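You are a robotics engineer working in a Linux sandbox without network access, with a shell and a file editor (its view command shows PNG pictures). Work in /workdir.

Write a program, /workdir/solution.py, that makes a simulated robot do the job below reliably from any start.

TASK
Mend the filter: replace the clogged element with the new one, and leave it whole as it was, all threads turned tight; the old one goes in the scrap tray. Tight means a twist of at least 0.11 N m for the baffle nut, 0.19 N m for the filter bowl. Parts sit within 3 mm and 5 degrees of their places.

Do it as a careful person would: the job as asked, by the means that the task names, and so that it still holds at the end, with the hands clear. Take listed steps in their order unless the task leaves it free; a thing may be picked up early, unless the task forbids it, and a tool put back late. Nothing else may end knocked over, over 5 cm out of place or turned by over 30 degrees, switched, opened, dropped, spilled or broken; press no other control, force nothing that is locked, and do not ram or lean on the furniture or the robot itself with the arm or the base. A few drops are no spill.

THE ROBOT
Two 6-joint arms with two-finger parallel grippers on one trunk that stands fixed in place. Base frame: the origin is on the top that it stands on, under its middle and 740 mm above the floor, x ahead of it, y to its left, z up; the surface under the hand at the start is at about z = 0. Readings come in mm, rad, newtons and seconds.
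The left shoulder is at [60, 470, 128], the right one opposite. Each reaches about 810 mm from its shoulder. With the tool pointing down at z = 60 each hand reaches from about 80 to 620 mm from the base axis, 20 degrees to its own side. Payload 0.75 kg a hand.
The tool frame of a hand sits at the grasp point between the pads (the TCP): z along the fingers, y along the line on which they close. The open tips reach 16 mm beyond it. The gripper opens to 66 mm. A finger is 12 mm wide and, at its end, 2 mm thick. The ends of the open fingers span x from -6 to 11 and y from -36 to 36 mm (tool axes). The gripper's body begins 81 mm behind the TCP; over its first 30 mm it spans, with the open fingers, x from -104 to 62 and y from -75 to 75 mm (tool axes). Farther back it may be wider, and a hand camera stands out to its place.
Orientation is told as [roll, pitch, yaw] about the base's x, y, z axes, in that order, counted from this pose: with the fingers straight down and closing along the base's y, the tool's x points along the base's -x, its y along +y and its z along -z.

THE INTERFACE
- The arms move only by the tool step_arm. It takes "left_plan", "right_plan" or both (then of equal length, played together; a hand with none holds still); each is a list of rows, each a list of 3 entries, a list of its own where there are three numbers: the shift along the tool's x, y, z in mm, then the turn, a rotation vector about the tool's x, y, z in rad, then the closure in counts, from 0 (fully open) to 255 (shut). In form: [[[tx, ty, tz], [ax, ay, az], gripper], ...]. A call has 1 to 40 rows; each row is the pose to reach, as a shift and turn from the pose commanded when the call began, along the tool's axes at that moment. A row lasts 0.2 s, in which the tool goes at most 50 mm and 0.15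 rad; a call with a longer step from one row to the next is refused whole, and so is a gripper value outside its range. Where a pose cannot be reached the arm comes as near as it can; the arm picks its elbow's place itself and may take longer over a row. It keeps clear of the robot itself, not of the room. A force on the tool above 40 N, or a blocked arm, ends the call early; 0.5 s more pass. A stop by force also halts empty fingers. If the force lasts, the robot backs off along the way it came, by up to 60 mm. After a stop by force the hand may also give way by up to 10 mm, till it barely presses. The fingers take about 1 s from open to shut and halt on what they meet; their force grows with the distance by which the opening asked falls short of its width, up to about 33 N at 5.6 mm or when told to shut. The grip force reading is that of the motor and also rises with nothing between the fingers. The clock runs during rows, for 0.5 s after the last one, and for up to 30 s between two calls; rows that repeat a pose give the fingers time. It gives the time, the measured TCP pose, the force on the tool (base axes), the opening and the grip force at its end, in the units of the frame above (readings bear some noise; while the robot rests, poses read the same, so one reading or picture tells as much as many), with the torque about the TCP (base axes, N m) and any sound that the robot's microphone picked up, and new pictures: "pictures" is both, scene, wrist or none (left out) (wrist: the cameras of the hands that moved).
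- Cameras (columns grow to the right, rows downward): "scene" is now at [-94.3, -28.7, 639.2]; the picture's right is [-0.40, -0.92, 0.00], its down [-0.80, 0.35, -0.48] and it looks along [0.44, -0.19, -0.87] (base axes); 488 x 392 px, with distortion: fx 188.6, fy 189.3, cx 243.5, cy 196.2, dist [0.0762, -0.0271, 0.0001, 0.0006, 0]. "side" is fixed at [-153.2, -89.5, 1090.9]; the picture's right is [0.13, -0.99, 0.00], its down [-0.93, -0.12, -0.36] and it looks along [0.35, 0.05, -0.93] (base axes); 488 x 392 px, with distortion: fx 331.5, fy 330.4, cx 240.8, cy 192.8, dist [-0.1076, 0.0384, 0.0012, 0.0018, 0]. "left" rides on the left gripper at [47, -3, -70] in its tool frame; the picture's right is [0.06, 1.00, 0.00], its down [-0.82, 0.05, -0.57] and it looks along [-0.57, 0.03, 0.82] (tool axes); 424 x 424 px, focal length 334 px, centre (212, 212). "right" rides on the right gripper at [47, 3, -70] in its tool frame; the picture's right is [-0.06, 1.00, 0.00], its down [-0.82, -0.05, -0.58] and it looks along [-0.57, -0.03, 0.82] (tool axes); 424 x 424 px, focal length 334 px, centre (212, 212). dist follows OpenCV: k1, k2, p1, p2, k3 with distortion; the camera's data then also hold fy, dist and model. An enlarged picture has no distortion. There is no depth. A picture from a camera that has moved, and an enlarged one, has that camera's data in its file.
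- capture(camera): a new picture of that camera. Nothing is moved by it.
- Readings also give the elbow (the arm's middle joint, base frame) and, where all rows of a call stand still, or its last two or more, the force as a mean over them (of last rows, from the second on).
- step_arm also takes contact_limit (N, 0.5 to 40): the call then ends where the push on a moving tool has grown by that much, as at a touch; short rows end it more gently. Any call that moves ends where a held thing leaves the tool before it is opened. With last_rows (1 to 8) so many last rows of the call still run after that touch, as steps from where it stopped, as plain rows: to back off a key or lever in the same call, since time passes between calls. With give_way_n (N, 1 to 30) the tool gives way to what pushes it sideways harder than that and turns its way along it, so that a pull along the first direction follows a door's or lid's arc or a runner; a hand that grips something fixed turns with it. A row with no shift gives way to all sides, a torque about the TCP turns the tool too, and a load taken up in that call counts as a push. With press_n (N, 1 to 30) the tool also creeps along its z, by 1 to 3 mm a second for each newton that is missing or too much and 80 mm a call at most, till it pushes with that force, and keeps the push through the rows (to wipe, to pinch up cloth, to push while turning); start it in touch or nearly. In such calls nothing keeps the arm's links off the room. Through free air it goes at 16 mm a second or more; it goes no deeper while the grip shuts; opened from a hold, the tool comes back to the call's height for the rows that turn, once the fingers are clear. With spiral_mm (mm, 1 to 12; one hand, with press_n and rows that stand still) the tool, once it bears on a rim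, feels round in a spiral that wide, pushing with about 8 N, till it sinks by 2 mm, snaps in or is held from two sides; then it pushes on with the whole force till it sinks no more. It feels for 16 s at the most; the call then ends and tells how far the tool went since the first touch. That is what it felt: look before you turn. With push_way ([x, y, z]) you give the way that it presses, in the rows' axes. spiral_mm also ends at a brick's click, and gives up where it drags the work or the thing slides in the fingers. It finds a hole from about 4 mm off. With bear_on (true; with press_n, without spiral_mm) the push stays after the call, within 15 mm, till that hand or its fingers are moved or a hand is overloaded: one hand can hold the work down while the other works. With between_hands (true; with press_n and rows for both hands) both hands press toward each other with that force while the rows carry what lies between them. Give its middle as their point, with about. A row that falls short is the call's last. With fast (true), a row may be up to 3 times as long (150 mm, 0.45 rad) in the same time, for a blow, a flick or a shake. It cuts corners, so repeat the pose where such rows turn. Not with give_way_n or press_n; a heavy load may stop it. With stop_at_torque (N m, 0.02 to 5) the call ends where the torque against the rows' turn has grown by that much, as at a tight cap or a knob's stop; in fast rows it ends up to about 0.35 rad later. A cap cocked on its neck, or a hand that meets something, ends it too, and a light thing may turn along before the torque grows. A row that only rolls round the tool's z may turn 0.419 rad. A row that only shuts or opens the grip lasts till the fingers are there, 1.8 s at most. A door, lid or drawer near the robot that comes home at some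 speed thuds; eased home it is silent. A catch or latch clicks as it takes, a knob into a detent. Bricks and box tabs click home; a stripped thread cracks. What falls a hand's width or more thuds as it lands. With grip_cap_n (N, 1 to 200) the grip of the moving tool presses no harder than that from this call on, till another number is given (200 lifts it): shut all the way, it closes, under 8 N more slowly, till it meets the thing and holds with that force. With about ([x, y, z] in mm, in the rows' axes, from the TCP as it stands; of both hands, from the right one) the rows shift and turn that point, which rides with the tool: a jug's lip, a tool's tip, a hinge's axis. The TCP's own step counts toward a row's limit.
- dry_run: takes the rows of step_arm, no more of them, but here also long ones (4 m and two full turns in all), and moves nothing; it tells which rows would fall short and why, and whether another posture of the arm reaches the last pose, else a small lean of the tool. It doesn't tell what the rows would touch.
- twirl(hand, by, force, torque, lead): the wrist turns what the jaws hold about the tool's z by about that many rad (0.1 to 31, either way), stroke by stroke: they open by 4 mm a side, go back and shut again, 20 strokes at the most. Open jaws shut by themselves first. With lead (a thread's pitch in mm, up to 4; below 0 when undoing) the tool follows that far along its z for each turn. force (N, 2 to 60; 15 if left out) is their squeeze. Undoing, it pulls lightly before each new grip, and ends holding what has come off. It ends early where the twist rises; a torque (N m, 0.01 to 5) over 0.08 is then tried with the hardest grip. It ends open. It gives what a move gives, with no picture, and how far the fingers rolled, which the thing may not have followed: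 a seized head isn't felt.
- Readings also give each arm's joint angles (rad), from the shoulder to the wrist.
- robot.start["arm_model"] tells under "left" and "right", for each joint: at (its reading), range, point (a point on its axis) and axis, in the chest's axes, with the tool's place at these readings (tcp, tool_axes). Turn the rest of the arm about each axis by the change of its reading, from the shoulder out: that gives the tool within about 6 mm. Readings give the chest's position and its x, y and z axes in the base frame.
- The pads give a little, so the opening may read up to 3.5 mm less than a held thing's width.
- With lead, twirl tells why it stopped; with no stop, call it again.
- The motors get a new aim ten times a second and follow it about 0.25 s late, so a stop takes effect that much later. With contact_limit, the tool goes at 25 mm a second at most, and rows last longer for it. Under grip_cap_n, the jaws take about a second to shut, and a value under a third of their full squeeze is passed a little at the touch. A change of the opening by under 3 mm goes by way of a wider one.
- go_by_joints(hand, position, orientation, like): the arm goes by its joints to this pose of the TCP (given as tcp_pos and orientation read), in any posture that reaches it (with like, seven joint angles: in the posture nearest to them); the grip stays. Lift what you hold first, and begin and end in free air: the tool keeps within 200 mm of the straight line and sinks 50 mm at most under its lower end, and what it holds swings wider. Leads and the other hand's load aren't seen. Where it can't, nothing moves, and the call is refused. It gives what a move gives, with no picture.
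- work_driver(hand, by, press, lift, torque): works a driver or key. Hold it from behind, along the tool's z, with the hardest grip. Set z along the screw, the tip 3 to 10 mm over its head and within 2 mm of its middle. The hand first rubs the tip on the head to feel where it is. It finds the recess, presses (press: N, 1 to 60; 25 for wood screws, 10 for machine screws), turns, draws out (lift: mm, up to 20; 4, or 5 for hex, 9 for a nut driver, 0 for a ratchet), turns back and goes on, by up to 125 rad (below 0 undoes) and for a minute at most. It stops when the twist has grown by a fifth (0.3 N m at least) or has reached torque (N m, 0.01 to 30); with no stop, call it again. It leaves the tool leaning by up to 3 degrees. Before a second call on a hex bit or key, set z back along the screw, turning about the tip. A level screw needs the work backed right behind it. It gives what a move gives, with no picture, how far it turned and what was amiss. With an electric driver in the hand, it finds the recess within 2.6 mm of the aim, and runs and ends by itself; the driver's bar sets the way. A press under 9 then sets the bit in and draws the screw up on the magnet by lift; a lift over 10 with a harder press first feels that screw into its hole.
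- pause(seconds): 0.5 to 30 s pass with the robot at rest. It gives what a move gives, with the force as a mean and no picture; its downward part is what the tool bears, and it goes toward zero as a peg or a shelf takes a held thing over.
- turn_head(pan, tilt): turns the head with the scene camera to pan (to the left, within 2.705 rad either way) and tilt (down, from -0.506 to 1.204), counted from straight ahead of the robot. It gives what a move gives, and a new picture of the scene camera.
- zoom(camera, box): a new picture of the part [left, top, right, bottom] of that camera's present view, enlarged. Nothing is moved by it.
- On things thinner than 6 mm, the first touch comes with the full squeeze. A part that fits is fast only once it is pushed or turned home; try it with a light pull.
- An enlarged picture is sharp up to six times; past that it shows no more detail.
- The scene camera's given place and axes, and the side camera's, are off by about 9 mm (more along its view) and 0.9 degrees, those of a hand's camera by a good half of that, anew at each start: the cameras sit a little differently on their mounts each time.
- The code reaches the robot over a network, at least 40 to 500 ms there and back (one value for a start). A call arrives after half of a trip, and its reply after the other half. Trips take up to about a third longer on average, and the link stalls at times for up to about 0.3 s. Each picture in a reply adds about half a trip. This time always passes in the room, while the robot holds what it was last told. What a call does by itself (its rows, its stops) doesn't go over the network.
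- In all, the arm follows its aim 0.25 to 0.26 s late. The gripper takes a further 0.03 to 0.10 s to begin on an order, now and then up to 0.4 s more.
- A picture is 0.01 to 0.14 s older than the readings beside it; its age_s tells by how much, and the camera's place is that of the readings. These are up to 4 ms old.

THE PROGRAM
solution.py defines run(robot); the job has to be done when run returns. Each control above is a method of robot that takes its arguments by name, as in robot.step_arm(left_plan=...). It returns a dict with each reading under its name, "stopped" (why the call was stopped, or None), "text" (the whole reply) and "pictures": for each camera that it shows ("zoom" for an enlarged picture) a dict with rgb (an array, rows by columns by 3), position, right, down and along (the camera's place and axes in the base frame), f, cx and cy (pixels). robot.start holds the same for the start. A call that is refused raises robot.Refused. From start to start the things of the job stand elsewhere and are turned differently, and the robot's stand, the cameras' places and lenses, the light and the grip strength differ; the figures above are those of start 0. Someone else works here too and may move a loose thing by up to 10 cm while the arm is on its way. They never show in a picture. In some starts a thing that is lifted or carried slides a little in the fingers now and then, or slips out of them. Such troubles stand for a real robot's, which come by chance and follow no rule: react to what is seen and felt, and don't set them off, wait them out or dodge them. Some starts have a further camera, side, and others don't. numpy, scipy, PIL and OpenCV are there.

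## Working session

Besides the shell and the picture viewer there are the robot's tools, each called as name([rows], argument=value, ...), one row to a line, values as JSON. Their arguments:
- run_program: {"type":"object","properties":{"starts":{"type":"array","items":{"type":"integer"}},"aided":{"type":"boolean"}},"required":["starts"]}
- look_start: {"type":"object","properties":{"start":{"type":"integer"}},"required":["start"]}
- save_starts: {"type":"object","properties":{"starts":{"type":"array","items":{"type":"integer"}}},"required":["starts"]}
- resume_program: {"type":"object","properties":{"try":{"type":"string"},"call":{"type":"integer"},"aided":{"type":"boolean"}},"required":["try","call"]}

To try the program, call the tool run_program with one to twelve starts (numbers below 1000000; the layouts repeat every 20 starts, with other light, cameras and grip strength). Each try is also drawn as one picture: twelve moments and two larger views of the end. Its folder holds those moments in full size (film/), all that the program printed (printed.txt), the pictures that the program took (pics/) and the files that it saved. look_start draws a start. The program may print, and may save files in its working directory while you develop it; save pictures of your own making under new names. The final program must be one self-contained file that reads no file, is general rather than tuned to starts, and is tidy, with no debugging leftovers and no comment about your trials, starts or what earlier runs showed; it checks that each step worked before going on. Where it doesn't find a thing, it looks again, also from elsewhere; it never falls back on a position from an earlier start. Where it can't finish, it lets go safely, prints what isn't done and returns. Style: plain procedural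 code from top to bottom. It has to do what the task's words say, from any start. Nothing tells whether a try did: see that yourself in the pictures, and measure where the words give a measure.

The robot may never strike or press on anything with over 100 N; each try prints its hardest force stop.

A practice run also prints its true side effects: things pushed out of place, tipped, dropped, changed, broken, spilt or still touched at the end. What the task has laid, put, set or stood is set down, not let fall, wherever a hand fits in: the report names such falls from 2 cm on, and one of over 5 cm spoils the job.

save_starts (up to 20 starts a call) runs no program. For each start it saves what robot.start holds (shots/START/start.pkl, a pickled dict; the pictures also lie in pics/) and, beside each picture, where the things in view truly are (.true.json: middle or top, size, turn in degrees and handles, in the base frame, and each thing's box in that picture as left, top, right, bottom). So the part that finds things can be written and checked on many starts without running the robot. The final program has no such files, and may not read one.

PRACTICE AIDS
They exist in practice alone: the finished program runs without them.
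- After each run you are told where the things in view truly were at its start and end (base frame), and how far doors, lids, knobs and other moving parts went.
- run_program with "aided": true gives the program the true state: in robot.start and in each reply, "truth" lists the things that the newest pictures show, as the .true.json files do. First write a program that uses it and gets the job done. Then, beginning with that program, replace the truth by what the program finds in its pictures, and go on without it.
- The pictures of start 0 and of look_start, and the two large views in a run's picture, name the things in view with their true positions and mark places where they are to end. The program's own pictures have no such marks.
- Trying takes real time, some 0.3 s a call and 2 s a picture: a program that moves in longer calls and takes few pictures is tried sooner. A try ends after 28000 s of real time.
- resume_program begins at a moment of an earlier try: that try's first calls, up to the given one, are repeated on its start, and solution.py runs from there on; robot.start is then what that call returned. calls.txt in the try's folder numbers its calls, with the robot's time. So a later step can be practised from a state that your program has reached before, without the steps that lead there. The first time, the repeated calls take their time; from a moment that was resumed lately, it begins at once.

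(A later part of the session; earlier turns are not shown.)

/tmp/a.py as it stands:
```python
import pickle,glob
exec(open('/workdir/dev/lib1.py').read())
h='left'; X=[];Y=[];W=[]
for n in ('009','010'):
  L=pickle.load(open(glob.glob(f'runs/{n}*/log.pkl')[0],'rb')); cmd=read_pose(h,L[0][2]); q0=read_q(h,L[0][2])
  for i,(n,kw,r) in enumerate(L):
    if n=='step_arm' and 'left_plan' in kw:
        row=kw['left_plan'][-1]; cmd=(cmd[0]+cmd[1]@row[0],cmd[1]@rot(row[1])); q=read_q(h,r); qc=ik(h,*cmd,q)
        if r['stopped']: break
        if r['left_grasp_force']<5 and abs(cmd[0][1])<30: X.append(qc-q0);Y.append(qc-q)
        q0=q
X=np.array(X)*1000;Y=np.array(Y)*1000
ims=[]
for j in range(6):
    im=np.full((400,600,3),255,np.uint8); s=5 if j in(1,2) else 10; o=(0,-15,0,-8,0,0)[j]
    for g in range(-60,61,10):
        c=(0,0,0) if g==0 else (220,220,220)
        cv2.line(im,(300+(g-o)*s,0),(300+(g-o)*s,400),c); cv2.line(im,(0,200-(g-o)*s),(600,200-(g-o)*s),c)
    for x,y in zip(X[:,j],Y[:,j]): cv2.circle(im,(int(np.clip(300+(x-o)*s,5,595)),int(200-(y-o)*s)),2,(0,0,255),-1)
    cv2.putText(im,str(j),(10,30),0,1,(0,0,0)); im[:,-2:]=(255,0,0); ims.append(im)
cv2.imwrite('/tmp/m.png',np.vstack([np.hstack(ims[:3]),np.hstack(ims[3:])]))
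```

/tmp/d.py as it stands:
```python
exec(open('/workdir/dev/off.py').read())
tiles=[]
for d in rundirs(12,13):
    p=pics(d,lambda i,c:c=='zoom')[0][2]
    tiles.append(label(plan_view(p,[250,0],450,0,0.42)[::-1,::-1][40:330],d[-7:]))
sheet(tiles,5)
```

View /tmp/m.png

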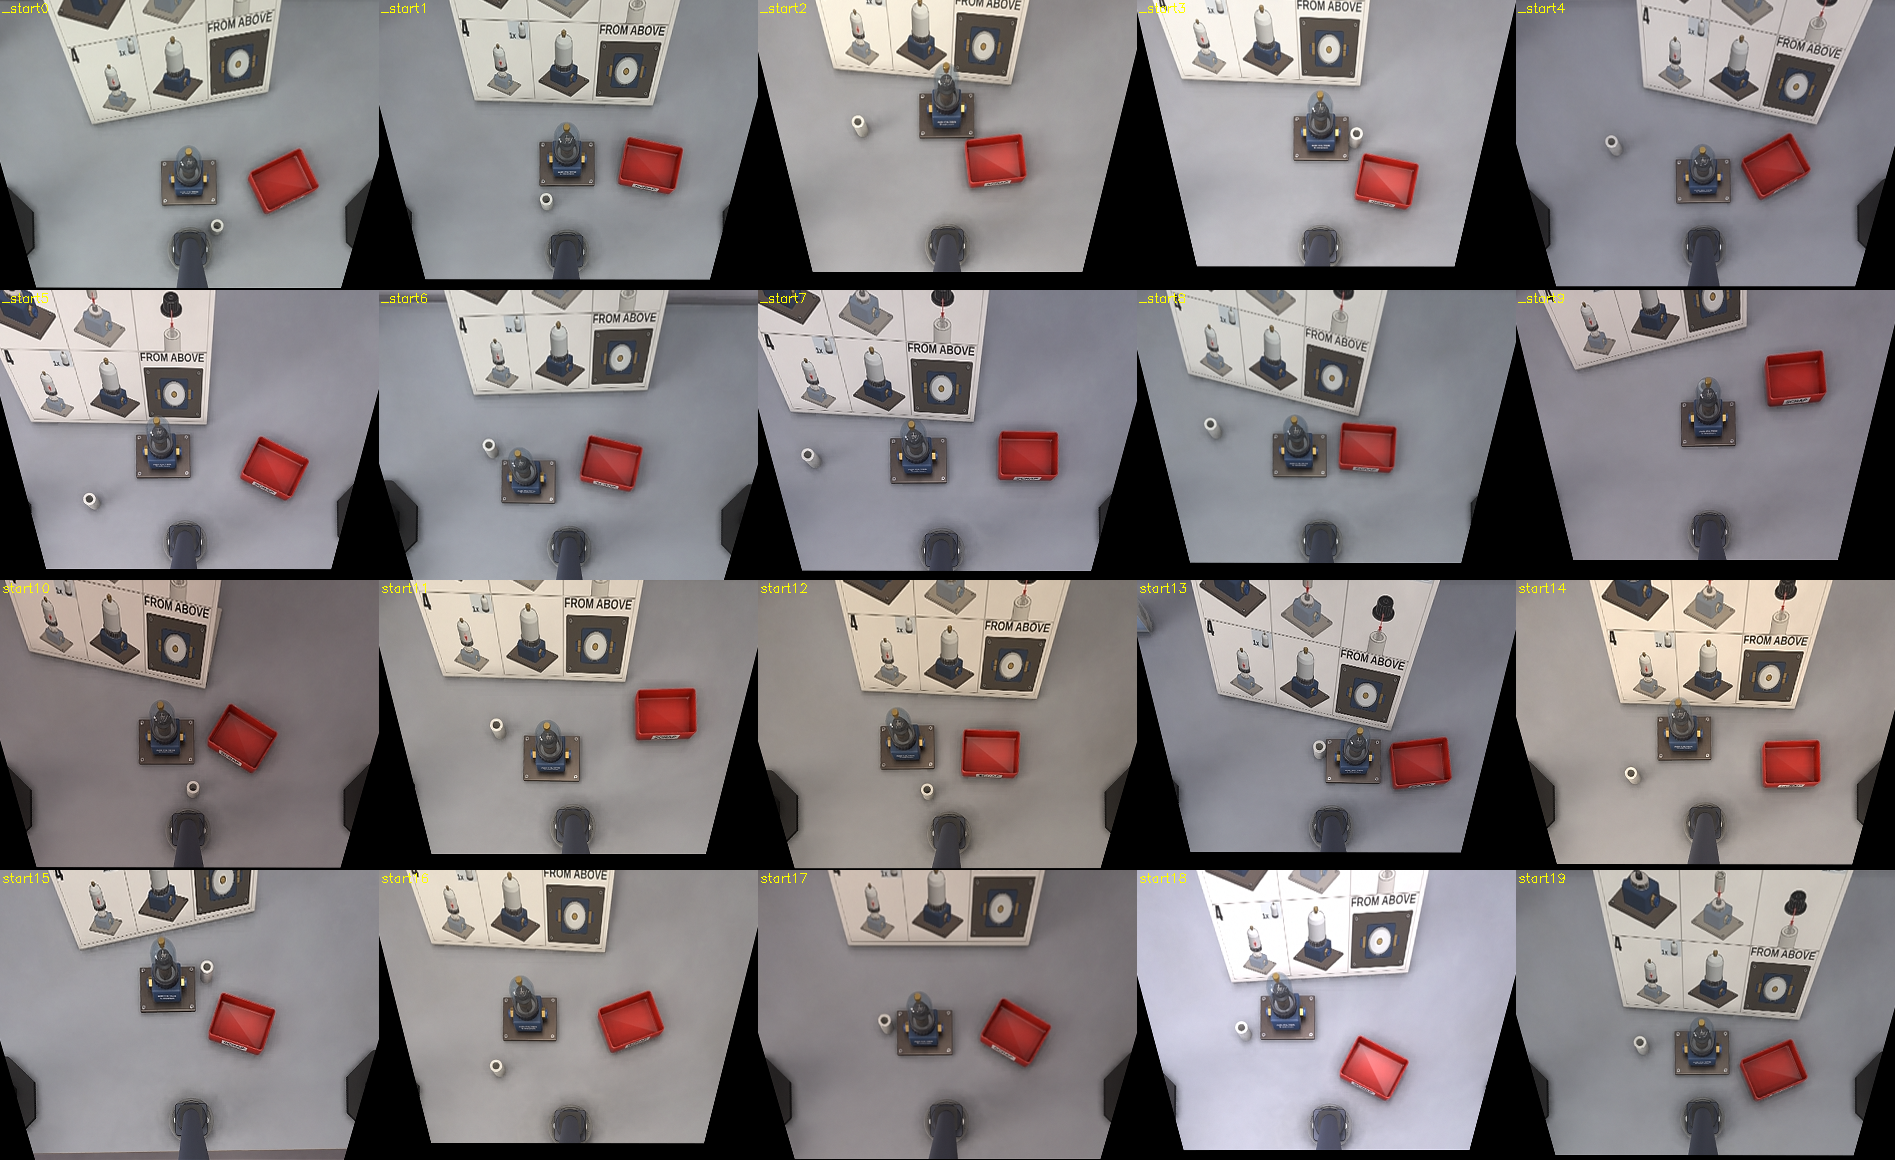

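```bash
cd /workdir && wc -l src/*.py dev/dbg.py dev/log.py dev/off.py && cat src/a.py src/b.py
```

```text
   60 src/a.py
  225 src/b.py
  166 src/c.py
   92 src/d.py
  201 src/e.py
  267 src/f.py
   29 dev/dbg.py
   38 dev/log.py
   41 dev/off.py
 1119 total
"""Mend the air filter: bowl off, nut off, clogged element to the scrap tray, new element in, nut and bowl on.

Lengths are in mm, angles in rad. The head camera maps the table. Each arm then calibrates itself and its
camera on the filter's base plate, so that cameras and fingers agree on all places. Parts are found, on the
table and in the fingers, by fitting their outlines.
"""
import cv2
import numpy as np
from scipy.ndimage import distance_transform_edt, map_coordinates
from scipy.optimize import least_squares
from scipy.spatial.transform import Rotation

# The robot
SIDE = {'left': -1.0, 'right': 1.0}
UP = np.array([0.0, 0.0, 1.0])
POINT_DOWN = np.diag([-1.0, 1.0, -1.0])
UPPER_ARM, FOREARM, HAND_LENGTH, WIDE_OPEN = np.array([59.55, 0.0, 300.0]), 300.0, 199.8, 65.7
# How far a joint's aim must lie from where the joint is to stop, when it turns back and when it turns forth.
FRICTION_LEAD = np.array([[-2, -14, -7, -2, -3, -2], [2, 6, 5, 2, 3, 2]]) / 1000
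# Spread of what is calibrated: six joint offsets, the camera's shift and turn, the plate's shift and turn.
CALIBRATION_SPREAD = np.array([.015, .015, .015, .05, .05, .05, 3, 3, 7, .006, .006, .006, 15, 15, 1.5, .03])

# The filter
SCREWS = np.array([[a * 43.3, b * 56.3, 9.0] for a in (-1, 1) for b in (-1, 1)])
KNOB = np.array([0.0, 0.0, 141.0])
FILTER_BOXES = ((50, 65, 9), (31, 31, 48), (12, 48, 40), (20, 20, 58), (5, 5, 106))   # half sizes and height
TRAY_BOX, TRAY_FLOOR = (65, 50, 30), 4.0
# tubes: a part's pieces, as inner radius, outer radius and two heights over its foot.
# grip: the TCP's height over its foot.  rim, start, home: its foot's height when it misses its seat, when it
# rests on it, and when it is screwed down.  tight: the least torque asked, in N m.
# tone: the ring (radius, height) on which its colour is read, and the ranges of its warmth and lightness.
ELEMENT = dict(tubes=[(8.6, 14, 0, 35.7)], height=36, radius=14, width=28, grip=25, rim=66, start=58, home=58)
PARTS = {
    'filter bowl': dict(tubes=[(22.3, 27.8, 0, 18), (0, 26.1, 18.1, 18.1), (0, 6.3, 90, 95.5), (0, 5.6, 96.9, 96.9)],
                        height=97, radius=28, width=50, grip=55, rim=58, start=54, home=48, pitch=2, tight=0.19,
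                        tone=((2, 95), (0.3, 3), (0, 3))),
    'baffle nut': dict(tubes=[(3.4, 11.7, 1, 16.8), (11, 17.6, 0, 1.2)],
                       height=17, radius=18, width=25, grip=21, rim=106, start=100, home=94, pitch=1, tight=0.11,
                       tone=((8, 12), (-0.3, 0.3), (0, 0.65))),
    'clogged element': dict(ELEMENT, tone=((11.3, 34), (0.3, 3), (0, 1))),
    'new element': dict(ELEMENT, tone=((11.3, 34), (-0.3, 0.3), (0.75, 3))),
}
BOWL, NUT, OLD, NEW = PARTS

# The map of the table
MAP_MIDDLE, MAP_HALF, CELL = np.array([200.0, 0.0, 0.0]), 440, 4
MAP = MAP_MIDDLE + np.stack(np.meshgrid(*[np.arange(-MAP_HALF, MAP_HALF + 1, CELL)] * 2, 0, indexing='ij'), -1)[:, :, 0]

STROKE = 2.8        # how far the wrist rolls between two grips
GOOD_MATCH = 0.33   # the least match of an outline that counts as seen

link = {}    # the robot and its latest reply
arms = {}    # per hand: joint angles and aims, calibration, what it holds
table = {}   # where things are


class Mishap(Exception):
    """A step went wrong and may be tried again."""


# ---------------------------------------------------------------- geometry

def turn(vector):
    return cv2.Rodrigues(np.asarray(vector, float))[0]


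def turn_vector(R):
    return Rotation.from_matrix(R).as_rotvec()


def flat(angle):
    return np.array([np.cos(angle), np.sin(angle), 0.0])


def length(v):
    return np.linalg.norm(v, axis=-1)


def unit(v):
    return v / (length(v)[..., None] + 1e-9)


def at_height(p, z):
    return np.array([p[0], p[1], z], float)


def down(yaw, lean=0.0):
    """Tool axes with the fingers down and the hand camera facing yaw; with lean the fingers point that way too."""
    return turn(yaw * UP) @ turn([0, -lean, 0]) @ POINT_DOWN


def shoulder(hand):
    return np.array([60.0, -470 * SIDE[hand], 128.0])


def heading(hand, p):
    d = p - shoulder(hand)
    return np.arctan2(d[1], d[0])


def reach(hand, p):
    return length((p - shoulder(hand))[..., :2])


def forward(hand, q):
    """The tool's place and axes at joint angles q."""
    upper = turn(q[0] * UP) @ turn([0, q[1], 0])
    fore = upper @ turn([0, q[2], 0])
    R = fore @ turn(q[3] * UP) @ turn([0, q[4], 0]) @ turn(q[5] * UP)
    return shoulder(hand) + upper @ UPPER_ARM + FOREARM * fore[:, 2] + HAND_LENGTH * R[:, 2], R


def inverse(hand, p, R):
    """The joint angles for a tool pose; the arm is stretched toward a pose that is too far."""
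    x, y, z = wrist = p - HAND_LENGTH * R[:, 2] - shoulder(hand)
    upper, crook = length(UPPER_ARM), np.arctan2(UPPER_ARM[0], UPPER_ARM[2])
    bend = np.arccos(np.clip((wrist @ wrist - upper ** 2 - FOREARM ** 2) / (2 * upper * FOREARM), -1, 0.997))
    waist = np.arctan2(y, x)
    lift = np.arctan2(np.hypot(x, y), z) - np.arctan2(FOREARM * np.sin(bend), upper + FOREARM * np.cos(bend))
    fore = turn(waist * UP) @ turn([0, lift + bend, 0])
    return np.r_[waist, lift - crook, bend + crook, Rotation.from_matrix(fore.T @ R).as_euler('ZYZ')]


def tool(hand, q=None, cal=None):
    """Where the tool truly is, now or at the joint readings q."""
    cal = arms[hand]['cal'] if cal is None else cal
    p, R = forward(hand, (arms[hand]['q'] if q is None else q) + cal[:6])
    return p + cal[12:15], R


def joints_for(hand, p, R):
    """The joint readings at which the tool truly has this pose."""
    cal = arms[hand]['cal']
    return inverse(hand, p - cal[12:15], R) - cal[:6]


# ---------------------------------------------------------------- moving

def take_reply(reply):
    link['reply'] = reply
    for hand in SIDE:
        R = Rotation.from_euler('xyz', reading(hand, 'orientation')).as_matrix() @ POINT_DOWN
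        arms[hand]['q'] = inverse(hand, np.array(reading(hand, 'tcp_pos')), R)
    dbg_reply(reply)  # DBG


def reading(hand, name):
    return link['reply'][hand + '_' + name]


def connect(robot):
    link['robot'] = robot
    table.clear()
    for hand in SIDE:
        arms[hand] = dict(cal=np.zeros(16), lead=FRICTION_LEAD.copy(), grip=0, part=None)
    take_reply(robot.pause(seconds=0.5))
    for arm in arms.values():
        arm['aim'] = arm['q'].copy()


def play(hand, aims, **options):
    """Send joint aims to an arm. Tells whether it stopped on torque; other stops and a lost part are mishaps."""
    arm, path = arms[hand], []
    for before, aim in zip([arm['aim']] + aims, aims):
        (p0, R0), (p1, R1) = forward(hand, before), forward(hand, aim)
        rows = 1 + int(max(length(p1 - p0) / 44, length(turn_vector(R1 @ R0.T)) / 0.14))
        path += list(np.linspace(before, aim, rows + 1)[1:])
    stopped = None
    while path and not stopped:
        start, axes = forward(hand, arm['aim'])
        poses = [forward(hand, aim) for aim in path[:40]]
        plan = [[(axes.T @ (p - start)).tolist(), turn_vector(axes.T @ R).tolist(), arm['grip']] for p, R in poses]
        take_reply(link['robot'].step_arm(**{hand + '_plan': plan}, **options))
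        stopped = link['reply']['stopped']
        arm['aim'] = (arm['q'] if stopped else path[:40][-1]).copy()
        path = path[40:]
    part = arm['part']
    if part and reading(hand, 'opening') < PARTS[part]['width'] - 9:
        arm['part'], table['parts'][part] = None, None
        raise Mishap(f'the {part} slipped out of the fingers')
    if stopped and 'torque' not in stopped:
        raise Mishap(stopped)
    return bool(stopped)


def jaws(hand, opening):
    arms[hand]['grip'] = int(np.clip(round(255 * (1 - opening / WIDE_OPEN)), 0, 255))
    play(hand, [arms[hand]['aim']])


def nudge(hand, joints, by):
    """Shift the aims of some joints and leave the others as they are."""
    aim = arms[hand]['aim'].copy()
    aim[joints] += by
    play(hand, [aim, aim])


def move(hand, p, R, step=30, free=True, **options):
    """Go straight to a pose, leading each joint by its friction. Moves in free air refine the leads."""
    arm = arms[hand]
    start, first, lead = tool(hand)[0], arm['q'], arm['lead']
    change = joints_for(hand, p, R) - first
    rows = 1 + int(max(length(p - start) / step, np.abs(change).max() / 0.125))
    goal, way, aims = first, np.zeros(6), []
    for share in np.arange(1, rows + 1) / rows:
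        q = joints_for(hand, start + (p - start) * share, tool(hand, first + change * share)[1])
        turns = np.abs(q - goal) > 0.0015
        way, goal = np.where(turns, np.sign(q - goal), way), np.where(turns, q, goal)
        aims.append(goal + lead.mean(0) + way * (lead[1] - lead[0]) / 2)
    stopped = play(hand, aims + aims[-1:], **options)
    link['robot'].note('drive', hand=hand, q0=first, goal=goal, way=way, aim=arm['aim'], q=arm['q'], free=free, n=rows)  # DBG
    if free and 'out of reach' not in link['reply']['text']:
        short = np.clip(goal - arm['q'], -0.01, 0.01)
        lead += short * np.where(way == [[-1], [1]], 0.4, [0.25, 0, 0, 0.3, 0.25, 0.3])
    return stopped


def go(hand, p, R, step=30, within=1.2):
    """Go to a pose and correct what friction leaves."""
    for _ in range(5):
        move(hand, p, R, step)
        at, axes = tool(hand)
        if length((at - p) * [1, 1, 0.7]) < within and length(turn_vector(R @ axes.T)) < 0.015 * within:
            return
    print('go: off', hand, at - p, within)  # DBG


def centre(hand, point, target):
    """Bring a point that rides with the tool over a target, by the wrist alone: its steps are the finest."""
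    for _ in range(10):  
        poses = [tool(hand, arms[hand]['q'] + d) for d in (0, 0.001 * np.eye(6)[3], 0.001 * np.eye(6)[4])]
        at, *shifted = [(p + R @ point)[:2] for p, R in poses]
        if length(target[:2] - at) < 0.4:
            break
        by = 0.001 * np.linalg.solve((shifted - at).T, target[:2] - at)
        nudge(hand, [3, 4], np.clip(0.8 * by, -0.01, 0.01))
    print('centre', _, target[:2] - at)  # DBG


def touch_down(hand):
    """Sink by the shoulder alone, which keeps the way straight, until the load bears on something."""
    step = 1.6 / reach(hand, tool(hand)[0])
    for _ in range(20):
        z = tool(hand)[0][2]
        nudge(hand, 1, step)
        if reading(hand, 'contact_force')[2] > 7 and tool(hand)[0][2] > z - 0.7:
            return


def ease(hand):
    """Stop pressing."""
    arm = arms[hand]
    play(hand, [arm['q'] + arm['lead'].mean(0)])


def rise(hand, z):
    p, R = tool(hand)
    if p[2] < z - 4:
        move(hand, at_height(p, z), R, 10, free=False)


def safe_height(hand):
    """The TCP's height at which the fingers and their load pass over the filter."""
    arm = arms[hand]
    return max(124 + arm['foot'][2], 145) if arm['part'] else 178


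def travel(hand, p, R):
    """Rise, and go to a pose by way of the place above it."""
    other = 'left' if hand == 'right' else 'right'
    park(other)
    rise(hand, safe_height(hand))
    go(hand, at_height(p, max(p[2], safe_height(hand))), R, within=4)


def park(hand):
    """Take a hand out of the way and out of the head camera's view."""
    home = np.array([260.0, -430 * SIDE[hand], 315.0])
    if length(tool(hand)[0] - home) > 50:
        rise(hand, safe_height(hand))
        ahead = heading(hand, tool(hand)[0])
        move(hand, at_height(shoulder(hand), 315) + min(reach(hand, tool(hand)[0]), 300) * flat(ahead), down(ahead))
        move(hand, home, down(heading(hand, home)))
```

```bash
cd /workdir && cat src/c.py src/d.py
```

```text
# ---------------------------------------------------------------- cameras

def camera_axes(cam):
    return np.array([cam['right'], cam['down'], cam['along']]).T


def placed(cam, p, R):
    return dict(cam, position=p, right=R[:, 0], down=R[:, 1], along=R[:, 2])


def project(cam, points):
    """Columns and rows of points in a picture."""
    d = (np.asarray(points, float) - cam['position']) @ camera_axes(cam)
    x, y = (d[..., k] / np.maximum(d[..., 2], 1) for k in (0, 1))
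    if 'dist' in cam:
        r2 = np.minimum(x * x + y * y, 3)
        gain = 1 + cam['dist'][0] * r2 + cam['dist'][1] * r2 * r2
        x, y = x * gain, y * gain
    return np.array([cam['cx'] + cam['f'] * x, cam['cy'] + cam.get('fy', cam['f']) * y])


def plan_view(cam, middle, half, z, scale):
    """The picture laid on the level z: rows run along x, columns along y, scale pixels to the mm."""
    steps = np.arange(-half, half + 1e-6, 1 / scale)
    x, y = np.meshgrid(middle[0] + steps, middle[1] + steps, indexing='ij')
    u, v = project(cam, np.stack([x, y, np.full_like(x, z)], -1)).astype(np.float32)
    return cv2.remap(cam['rgb'], u, v, cv2.INTER_CUBIC).astype(np.float32)


def head_view(p, times):
    """An enlarged picture of the head camera around a place."""
    cam = table['head']
    size = np.array(cam['rgb'].shape[1::-1])
    box = np.round(size / times)
    corner = np.clip(np.round(project(cam, p) - box / 2), 0, size - box)
    return link['robot'].zoom(camera='scene', box=[int(v) for v in (*corner, *(corner + box))])['pictures']['zoom']


def camera_mount(hand, cal):
    s = SIDE[hand]
    axes = np.array([[-s * 0.0597, 0.9982, 0], [-0.8167, -s * 0.0488, -0.5751], [-0.574, -s * 0.0344, 0.8181]]).T
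    return np.array([47.2, s * 2.8, -70.2]) + cal[6:9], turn(cal[9:12]) @ turn(turn_vector(axes))


def hand_camera(hand, picture, q=None, cal=None):
    """A hand camera's picture with the place where the camera truly is."""
    cal = arms[hand]['cal'] if cal is None else cal
    p, R = tool(hand, q, cal)
    offset, axes = camera_mount(hand, cal)
    return placed(picture, p + R @ offset, R @ axes)


def hand_view(hand):
    return hand_camera(hand, link['robot'].capture(camera=hand)['pictures'][hand])


# ---------------------------------------------------------------- calibration on the base plate

def ring_match(image, inner, outer, scale):
    """How much each pixel's surroundings look like a bright ring."""
    half = int(round((outer + 1.8) * scale))
    steps = np.arange(-half, half + 1) / scale
    radius = np.hypot(*np.meshgrid(steps, steps))
    ring = np.clip(outer + 0.5 - radius, 0, 1) * np.clip(radius - inner + 0.5, 0, 1)
    ring = cv2.GaussianBlur(ring.astype(np.float32), (0, 0), 0.8)
    return np.pad(cv2.matchTemplate(image, ring, cv2.TM_CCOEFF_NORMED), half)


def summit(a, b, c):
    return np.clip((a - c) / (2 * (a - 2 * b + c) - 1e-9), -1, 1)


def find_screws(cam, middle, yaws, slack):
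    """The plate's corner screws that a picture shows, as {index: place}."""
    scale, half = 2.5, 2 * (42 + slack // 2)
    match = ring_match(plan_view(cam, middle, half, SCREWS[0, 2], scale)[:, :, 2], 1.6, 4.1, scale)
    near = cv2.dilate(np.clip(match, 0.3, 1), np.ones((7, 7)))
    centre, k = int(half * scale), int(slack * scale)
    best, pattern = 0, None
    for size in np.arange(0.92, 1.09, 0.02):
        for yaw in yaws:
            cells = np.round((SCREWS @ turn(yaw * UP).T)[:, :2] * size * scale).astype(int) + centre
            total = sum(near[i - k:i + k + 1, j - k:j + k + 1] for i, j in cells)
            if total.max() > best:
                best, pattern = total.max(), cells + np.unravel_index(total.argmax(), total.shape) - k
    found = {}
    for n, cell in enumerate(pattern):
        window = match[cell[0] - 5:cell[0] + 6, cell[1] - 5:cell[1] + 6]
        i, j = cell - 5 + np.unravel_index(window.argmax(), window.shape)
        fine = np.array([i + summit(*match[i - 1:i + 2, j]), j + summit(*match[i, j - 1:j + 2])])
        p = np.r_[middle[:2] + (fine - centre) / scale, SCREWS[0, 2]]
        pixel = project(cam, p)
        if match[i, j] > 0.55 and pixel.min() > 7 and (pixel + 7 < cam['rgb'].shape[1::-1]).all():
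            found[n] = p
    return found


def find_knob(cam):
    """The middle of the bowl's brass knob in a close picture, if it shows near where it should."""
    red, green, blue = cam['rgb'].astype(np.float32).transpose(2, 0, 1)
    brass = np.uint8((np.minimum(red, 1.3 * green) - blue) / (red + 15) > 0.3)
    brass = cv2.morphologyEx(brass, cv2.MORPH_OPEN, cv2.getStructuringElement(cv2.MORPH_ELLIPSE, (15, 15)))
    middles = cv2.connectedComponentsWithStats(brass)[3][1:]
    off = length(middles - project(cam, table['filter'] + KNOB))
    return middles[off.argmin()] if len(off) and off.min() < 55 else None


def find_fingertips(pictures):
    """The four corners of the fingertips: the fingers are what stays dark in all pictures."""
    brightest = np.max([cv2.GaussianBlur(p['rgb'].max(2), (0, 0), 0.6) for p in pictures], 0).astype(np.float32)
    corners = []
    for inward, left in ((1, 0), (-1, 212)):
        half = cv2.resize(brightest[80:260, left:left + 212], None, fx=4, fy=4, interpolation=cv2.INTER_CUBIC)
        dark = half < (np.percentile(half, 8) + np.percentile(half, 60)) / 2
        _, labels, stats, _ = cv2.connectedComponentsWithStats(np.uint8(dark))
        v, u = np.nonzero(labels == 1 + np.argmax(stats[1:, cv2.CC_STAT_AREA]))
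        for du, dv in ((0.7 * inward, -0.7), (inward, 0.12)):
            along = u * du + v * dv
            tip = along > along.max() - 1.5
            corners.append([u[tip].mean() / 4 - 0.375 + left, v[tip].mean() / 4 - 0.375 + 80])
    return np.array(corners)


def calibration_errors(cal, hand, views, fingertips):
    errors = [cal / CALIBRATION_SPREAD]
    for cam, q, points, pixels in views:
        marks = table['filter'] + points @ turn((table['yaw'] + cal[15]) * UP).T
        blur = np.where(points[:, 2:] > SCREWS[0, 2], 1.0, 0.4)
        errors.append(((project(hand_camera(hand, cam, q, cal), marks).T - pixels) / blur).ravel())
    if fingertips is not None:
        side = reading(hand, 'opening') / 2 + 0.25
        corners = [[x, y, 16] for y in (-side, side) for x in (8.6, -1.3)]
        errors.append((project(placed(views[0][0], *camera_mount(hand, cal)), corners).T - fingertips).ravel() / 0.5)
    return np.concatenate(errors)


def calibrate(hand):
    """Look at the closed filter from seven sides, and fit the arm's joint offsets and its camera's mount."""
    arm, middle, views = arms[hand], table['filter'], []
    arm['cal'] = np.zeros(16)
    ahead = heading(hand, middle)
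    back = turn(flat(ahead - np.pi / 2) * np.arcsin(np.clip((reach(hand, middle) - 490) / 350, 0, 0.6)))
    for yaw, off, z in ((0, 60, 205), (-1.1, 30, 195), (-2.1, 25, 190), (0, 25, 185), (1.1, 25, 190),
                        (2.1, 25, 190), (0.3, 20, 180)):
        p = middle + 40 * UP + back @ ((z - 40) * UP - off * flat(ahead + yaw))
        (move if views else travel)(hand, at_height(p, z), back @ down(ahead + yaw))
        cam = hand_view(hand)
        screws = find_screws(cam, middle, table['yaw'] + np.arange(-0.2, 0.21, 0.02), 20 if views else 60)
        points, pixels = [SCREWS[k] for k in screws], [project(cam, s) for s in screws.values()]
        knob = find_knob(cam) if views else None
        if knob is not None:
            points, pixels = points + [KNOB], pixels + [knob]
        views.append((cam, arm['q'], np.reshape(points, (-1, 3)), np.reshape(pixels, (-1, 2))))
        fingertips = find_fingertips([view[0] for view in views]) if len(views) > 3 else None
        for loss in ('soft_l1', 'cauchy'):
            fit = least_squares(calibration_errors, arm['cal'], x_scale=CALIBRATION_SPREAD, loss=loss, f_scale=3,
                                args=(hand, views, fingertips))
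            arm['cal'] = fit.x
    print('cal', hand, [len(v[2]) for v in views], round(np.sqrt(np.mean(fit.fun ** 2)), 2), (np.abs(fit.fun) < 3).sum(), (np.abs(fit.fun) > 3).sum(), (arm['cal'] * np.where(CALIBRATION_SPREAD < 1, 1000, 1)).round(1))  # DBG
    link['robot'].note('cal', hand=hand, cal=arm['cal'])  # DBG
    agree = np.abs(fit.fun[len(CALIBRATION_SPREAD):]) < 3
    if agree.sum() < 36 or agree.mean() < 0.8:
        arm['cal'] = np.zeros(16)
        raise Mishap(f'the {hand} camera did not see the base plate well')


# ---------------------------------------------------------------- finding parts by their outlines

def edge_maps(cam):
    """How clear an edge each pixel lies on (0 to 1), for twelve directions of the edge."""
    if 'edges' not in cam:
        image = cv2.GaussianBlur(np.log(cam['rgb'].astype(np.float32) + 30), (0, 0), 1.0)
        du, dv = cv2.Sobel(image, -1, 1, 0) / 8, cv2.Sobel(image, -1, 0, 1) / 8
        maps = []
        for c, s, _ in map(flat, np.arange(12) * np.pi / 12):
            across = np.maximum(length(dv * c - du * s) - 1.5 * length(du * c + dv * s), 0)
            maps.append(across / (across + 0.04))
        cam['edges'] = np.float32(maps)
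    return cam['edges']


def outline(cam, part, foot, axis):
    """Points on the edges of a part that the camera sees, and the direction of the edge at each (0 to 11)."""
    tubes = PARTS[part]['tubes']
    side = unit(np.cross(axis, cam['position'] - foot))
    front = np.cross(side, axis)
    points, tangents = [], []
    for inner, outer, low, high in tubes:
        for radius, z in ((r, z) for r in (inner, outer) if r for z in (low, high)):
            angles = np.linspace(0, 2 * np.pi, int(24 + 2 * radius), endpoint=False)[:, None]
            out = np.cos(angles) * front + np.sin(angles) * side
            points.append(foot + z * axis + radius * out)
            tangents.append(np.cross(axis, out))
        graze = np.arccos(min(1, outer / max((cam['position'] - foot) @ front, 1)))
        seen_length = (high - low) * length(np.cross(axis, unit(cam['position'] - foot)))
        heights = np.linspace(low, high, int(seen_length / 1.5))[:, None]
        for angle in (-graze, graze):
            points.append(foot + heights * axis + outer * (np.cos(angle) * front + np.sin(angle) * side))
            tangents.append(axis + 0 * heights)
    points, tangents = np.vstack(points), np.vstack(tangents)
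    rays = points - foot + np.arange(0, 60, 0.5)[:, None, None] * unit(cam['position'] - points)
    z, r = rays @ axis, length(np.cross(rays, axis))
    hidden = np.any([(r > a + 0.05) & (r < b - 0.05) & (z > c - 0.01) & (z < d + 0.01) for a, b, c, d in tubes], (0, 1))
    points, tangents = points[~hidden], tangents[~hidden]
    du, dv = project(cam, points + 0.1 * tangents) - project(cam, points)
    return points, np.round(np.arctan2(dv, du) * 12 / np.pi) % 12


def fit_part(cam, part, foot, axis, freedoms):
    """Fit a part's outline near a guess; gives the match (0 to 1), the foot and the axis.

    Each freedom is the farthest shift (3 numbers) and turn about the grip (3 numbers) to try either way.
    """
    maps, freedoms = edge_maps(cam), np.array(freedoms, float)
    pixel = length(foot - cam['position']) / cam['f']
    spans = (length(freedoms[:, :3]) + 0.6 * PARTS[part]['height'] * length(freedoms[:, 3:])) / pixel
    freedoms = freedoms / spans[:, None]
    for stride in (1.5, 0.6, 0.25, 0.1):
        points, directions = outline(cam, part, foot, axis)
        counts = np.ceil(spans / stride) if stride > 1 else [4] * len(spans)
        grid = np.meshgrid(*[np.arange(-n, n + 1) * stride for n in counts])
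        twists = np.stack(grid, -1).reshape(-1, len(spans)) @ freedoms
        pivot = foot + PARTS[part]['grip'] * axis
        scores = []
        for some in np.array_split(twists, len(twists) // 2000 + 1):
            turns = Rotation.from_rotvec(-some[:, 3:]).as_matrix()
            u, v = project(cam, (points - pivot) @ turns + (pivot + some[:, None, :3]))
            scores.append(map_coordinates(maps, [directions + 0 * u, v, u], order=int(stride < 1)).mean(1))
        scores = np.concatenate(scores)
        best = twists[scores.argmax()]
        axis = turn(best[3:]) @ axis
        foot = pivot + best[:3] - PARTS[part]['grip'] * axis
    return scores.max(), foot, axis


def shifts(*vectors):
    return [[*v, 0, 0, 0] for v in vectors]


def sideways(span):
    return shifts([span, 0, 0], [0, span, 0])


def balanced(cam):
    """A picture's colours as shares of the table's colour."""
    return (cam['rgb'] + np.float32(5)) / np.percentile(cam['rgb'], 65, (0, 1)).astype(np.float32)


def has_tone(cam, part, foot, axis):
    """Whether the colour at this place is that of the part."""
    (radius, z), warmth, lightness = PARTS[part]['tone']
    side = unit(np.cross(axis, cam['position'] - foot))
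    u, v = project(cam, [foot + z * axis + radius * turn(a * axis) @ side for a in np.arange(0, 6.2, 0.4)])
    red, green, blue = [np.median(map_coordinates(c, [v, u], order=1, cval=1)) for c in balanced(cam).transpose(2, 0, 1)]
    link['tone'] = (round(float(np.log(red / blue)), 2), round(float(green), 2))  # DBG
    return warmth[0] < np.log(red / blue) < warmth[1] and lightness[0] < green < lightness[1]
```

```bash
cd /workdir && cat src/e.py
```

```text
# ---------------------------------------------------------------- the table

def overview():
    for hand in SIDE:
        park(hand)
    return head_view(MAP_MIDDLE, 1.7)


def on_map(cam, image, z):
    return plan_view(dict(cam, rgb=np.float32(image)), MAP_MIDDLE, MAP_HALF, z, 1 / CELL)


def blobs(mask, least):
    """The places on the map of each patch of a mask that has at least this area."""
    count, labels = cv2.connectedComponents(np.uint8(mask))
    patches = [MAP[labels == n] for n in range(1, count)]
    return [patch for patch in patches if len(patch) * CELL ** 2 >= least]


def find_filter(cam):
    """The filter is a blue block on a plate with four bright screws."""
    red, green, blue = balanced(cam).transpose(2, 0, 1)
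    patches = blobs(on_map(cam, (blue > 1.5 * red) & (blue > 0.25), 40) > 0.5, 200)
    for guess in sorted((patch.mean(0) for patch in patches), key=length)[:8]:
        screws = find_screws(head_view(guess, 6), guess, np.arange(-np.pi / 2, np.pi / 2, 0.025), 44)
        if len(screws) >= 3:
            seen, drawn = (np.array(p) @ [1, 1j, 0] for p in (list(screws.values()), SCREWS[list(screws)]))
            scale, middle = np.polyfit(drawn, seen, 1)
            print('plate', len(screws), abs(scale), np.angle(scale), middle, np.abs(middle + scale * drawn - seen).max())  # DBG
            if abs(abs(scale) - 1) < 0.06 and np.abs(middle + scale * drawn - seen).max() < 2:
                return np.array([middle.real, middle.imag, 0.0]), np.angle(scale)
    raise Mishap('the filter is not in view')


def redness(cam):
    red, green, blue = balanced(cam).transpose(2, 0, 1)
    return (red > 1.55 * green) & (green < 1.25 * blue) & (red > 0.25)


def find_tray(cam):
    """The middle of the red tray, and the direction of its long side."""
    patches = blobs(on_map(cam, redness(cam), 20) > 0.5, 6000)
    if not patches:
        raise Mishap('the scrap tray is not in view')
    middle, size, degrees = cv2.minAreaRect(np.float32(max(patches, key=len)[:, :2]))
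    return at_height(middle, 0), np.radians(degrees + 90 * (size[0] < size[1]))


def known_boxes(but=None):
    """What is known to stand on the table, as (middle, yaw, half sizes and height)."""
    base = np.mean([arm['cal'][12:15] for arm in arms.values()], 0)
    boxes = [(table['filter'], table['yaw'], size) for size in FILTER_BOXES]
    boxes += [(*table['tray'], TRAY_BOX), (base, 0, (36, 36, 20)), (base, 0, (24, 24, 400))]
    for part, pose in table['parts'].items():
        if pose and part != but:
            half = 0.9 * PARTS[part]['radius']
            boxes.append((pose[0], 0, (half, half, pose[0][2] + PARTS[part]['height'])))
    return boxes


def map_table():
    """Look over the table for the tray and for all else that is not bare top. Gives the small things' places."""
    cam = overview()
    table['tray'] = find_tray(cam)
    marks = np.uint8(edge_maps(cam).max(0) > 0.45)
    for middle, yaw, (x, y, z) in known_boxes():
        margin = 26 if length(middle) < 60 else 7
        corners = np.array([[a * (x + margin), b * (y + margin), c] for a in (-1, 1) for b in (-1, 1) for c in (0, z)])
        pixels = project(cam, at_height(middle, 0) + corners @ turn(yaw * UP).T)
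        cv2.fillConvexPoly(marks, cv2.convexHull(np.int32(pixels.T)), 0)
    clutter, small = np.zeros(MAP.shape[:2], np.uint8), []
    marks = on_map(cam, cv2.morphologyEx(marks, cv2.MORPH_CLOSE, np.ones((7, 7))), 0) > 0.3
    table['seen'] = (on_map(cam, np.ones(cam['rgb'].shape[:2]), 0) > 0.9) & (np.abs(MAP[..., 0] - 230) < 290)
    for patch in blobs(marks & table['seen'], 250):
        cells = np.int32((patch - MAP[0, 0])[:, 1::-1] / CELL)
        cv2.fillConvexPoly(clutter, cv2.convexHull(cells), 1)
        if np.ptp(patch, axis=0).max() < 150:
            small.append(patch.mean(0))
    table['clutter'] = 3 * CELL * distance_transform_edt(clutter)
    link['robot'].note('map', clutter=table['clutter'], small=small, tray=table['tray'])  # DBG
    return small


def survey():
    for hand in SIDE:
        park(hand)
    table['head'] = link['robot'].turn_head(pan=0.0, tilt=1.1)['pictures']['scene']
    table['filter'], table['yaw'] = find_filter(overview())
    link['robot'].note('filter', F=table['filter'], yaw=table['yaw'])  # DBG
    table['parts'] = {part: (at_height(table['filter'], PARTS[part]['home']), UP) for part in (BOWL, NUT, OLD)}
    table['parts'][NEW] = None
    map_table()


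def examine(cam, part, near, span):
    """The part's best match, foot and axis near a place, if it is there."""
    match, foot, axis = fit_part(cam, part, near, UP, sideways(span))
    ok = match > GOOD_MATCH + 0.07 and has_tone(cam, part, foot, axis)
    print('examine', part, near, '%.2f' % match, foot, link.get('tone'), ok)  # DBG
    return (match, foot, axis) if ok else None


def search(part):
    """Find a part: among the small things that the head camera sees, else with the hand cameras round the filter."""
    table['parts'][part] = None
    finds = [examine(head_view(p, 6), part, p, 40) for p in map_table()]
    for hand in SIDE:
        for yaw in (0.9, 0, -0.9):
            if not any(finds):
                ahead = heading(hand, table['filter'])
                travel(hand, at_height(shoulder(hand), 240) + min(reach(hand, table['filter']) - 60, 460) * flat(ahead),
                       down(ahead + yaw))
                cam = hand_view(hand)
                finds = [examine(cam, part, table['filter'] + 95 * flat(a), 40) for a in np.arange(0, 6.2, 0.63)]
    if not any(finds):
        raise Mishap(f'the {part} is not in view')
    table['parts'][part] = max(filter(None, finds), key=lambda find: find[0])[1:]


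def heights(but):
    """How high things stand at each place of the map."""
    top = table['clutter'].copy()
    if table['parts'][but]:
        top[(length(MAP - at_height(table['parts'][but][0], 0)) < 45) & (top < 70)] = 0
    for middle, yaw, (x, y, z) in known_boxes(but):
        inside = (np.abs((MAP - middle) @ turn(yaw * UP))[..., :2] <= (x, y)).all(-1)
        top[inside] = np.maximum(top[inside], z)
    return top


def free_spot(hand, part):
    """A place on the bare table, near the filter, with room for the hand."""
    room = CELL * distance_transform_edt(heights(part) == 0)
    cost = np.maximum(105 - room, 0) + 0.1 * length(MAP - table['filter'])
    cost += 1000 * ((np.abs(reach(hand, MAP) - 375) > 125) | (CELL * distance_transform_edt(table['seen']) < 45))
    return MAP[np.unravel_index(cost.argmin(), cost.shape)]


# ---------------------------------------------------------------- choosing how to hold the hand

def free_space(part):
    """The distance to the nearest thing other than this part, in cells over the map."""
    return CELL * distance_transform_edt(np.arange(0.5, 300, CELL) > heights(part)[..., None])


def hand_balls(opening):
    """The hand as balls: x, y, z in the tool's axes, radius, and the room that each should have."""
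    fingers = [(3, s * (opening / 2 + r - 3), z, r, 10) for s in (-1, 1)
               for z, r in ((11, 5), (0, 6), (-14, 8), (-32, 11), (-56, 15))]
    rail = [(0, y, -98, 20, 25) for y in (-58, -30, 0, 30, 58)]
    body = [(52, 0, -78, 16, 25), (-45, 0, -105, 25, 25), (-82, 0, -112, 29, 25), (0, 0, -150, 40, 25)]
    return np.array(fingers + rail + body)


def pose_cost(space, hand, p, R, opening):
    """0 for a pose with room and within easy reach, about 1 where the hand would graze something, more beyond."""
    q = joints_for(hand, p, R)
    balls = hand_balls(opening)
    wrist = p - HAND_LENGTH * R[:, 2]
    middles = np.vstack([p + balls[:, :3] @ R.T, wrist - np.outer([0, 50, 100, 150], flat(q[0]))])
    radii, wanted = np.vstack([balls[:, 3:], [(35, 25)] * 4]).T
    room = map_coordinates(space, ((middles - MAP[0, 0]) / CELL).T, order=1, mode='nearest') - radii
    crowding = max(0, (1 - room / wanted).max())
    stretch = max(0, length(wrist - arms[hand]['cal'][12:15] - shoulder(hand)) - 580) / 25
    return crowding ** 2 + stretch ** 2 + 10 * (not 0.25 < q[4] < 2.15)


def best_yaw(space, hand, part, foot, lean):
    """The cost and the yaw of the best way to hold a standing part at a place, coming and going included."""
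    p, options = foot + PARTS[part]['grip'] * UP, []
    for off in np.arange(-2.4, 2.41, 0.3):
        yaw = heading(hand, p) + off
        R, lift = down(yaw, lean), 124 - foot[2]
        way = [p + share * lift * d for share in (0, 0.3, 1) for d in (UP, -R[:, 2])]
        options.append((max(pose_cost(space, hand, w, R, PARTS[part]['width'] + 16) for w in way) + 0.03 * abs(off), yaw))
    return min(options)


def choose_grasp(part, target):
    """The hand, yaw and lean with which to take a part so that it can also be set on the target."""
    space, options = free_space(part), []
    for hand in SIDE:
        for lean in (0,) if 'pitch' in PARTS[part] else (0, 0.2, 0.4, 0.6, -0.2):
            cost, yaw = best_yaw(space, hand, part, table['parts'][part][0], lean)
            cost += best_yaw(space, hand, part, target, lean)[0] + 0.4 * abs(lean) + reach(hand, target) / 5000
            options.append((cost, hand, yaw, lean))
    print('grasp', part, [(round(c, 2), h, round(y - heading(h, table['parts'][part][0]), 1), l) for c, h, y, l in sorted(options)[:2]])  # DBG
    return min(options)[1:]


def stroke_yaws(hand, part):
    """The two yaws between which the hand has most room to turn a part on the filter."""
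    space, ahead = free_space(part), heading(hand, table['filter'])
    p = at_height(table['filter'], PARTS[part]['home'] + PARTS[part]['grip'])
    options = []
    for middle in ahead + np.array([-1.2, 0, 1.2]):
        costs = [pose_cost(space, hand, p, down(middle + off), WIDE_OPEN) for off in np.linspace(-1.4, 1.4, 9)]
        options.append((np.mean(costs) + 0.02 * np.cos(middle), middle))
    return min(options)[1] + np.array([-STROKE, STROKE]) / 2
```

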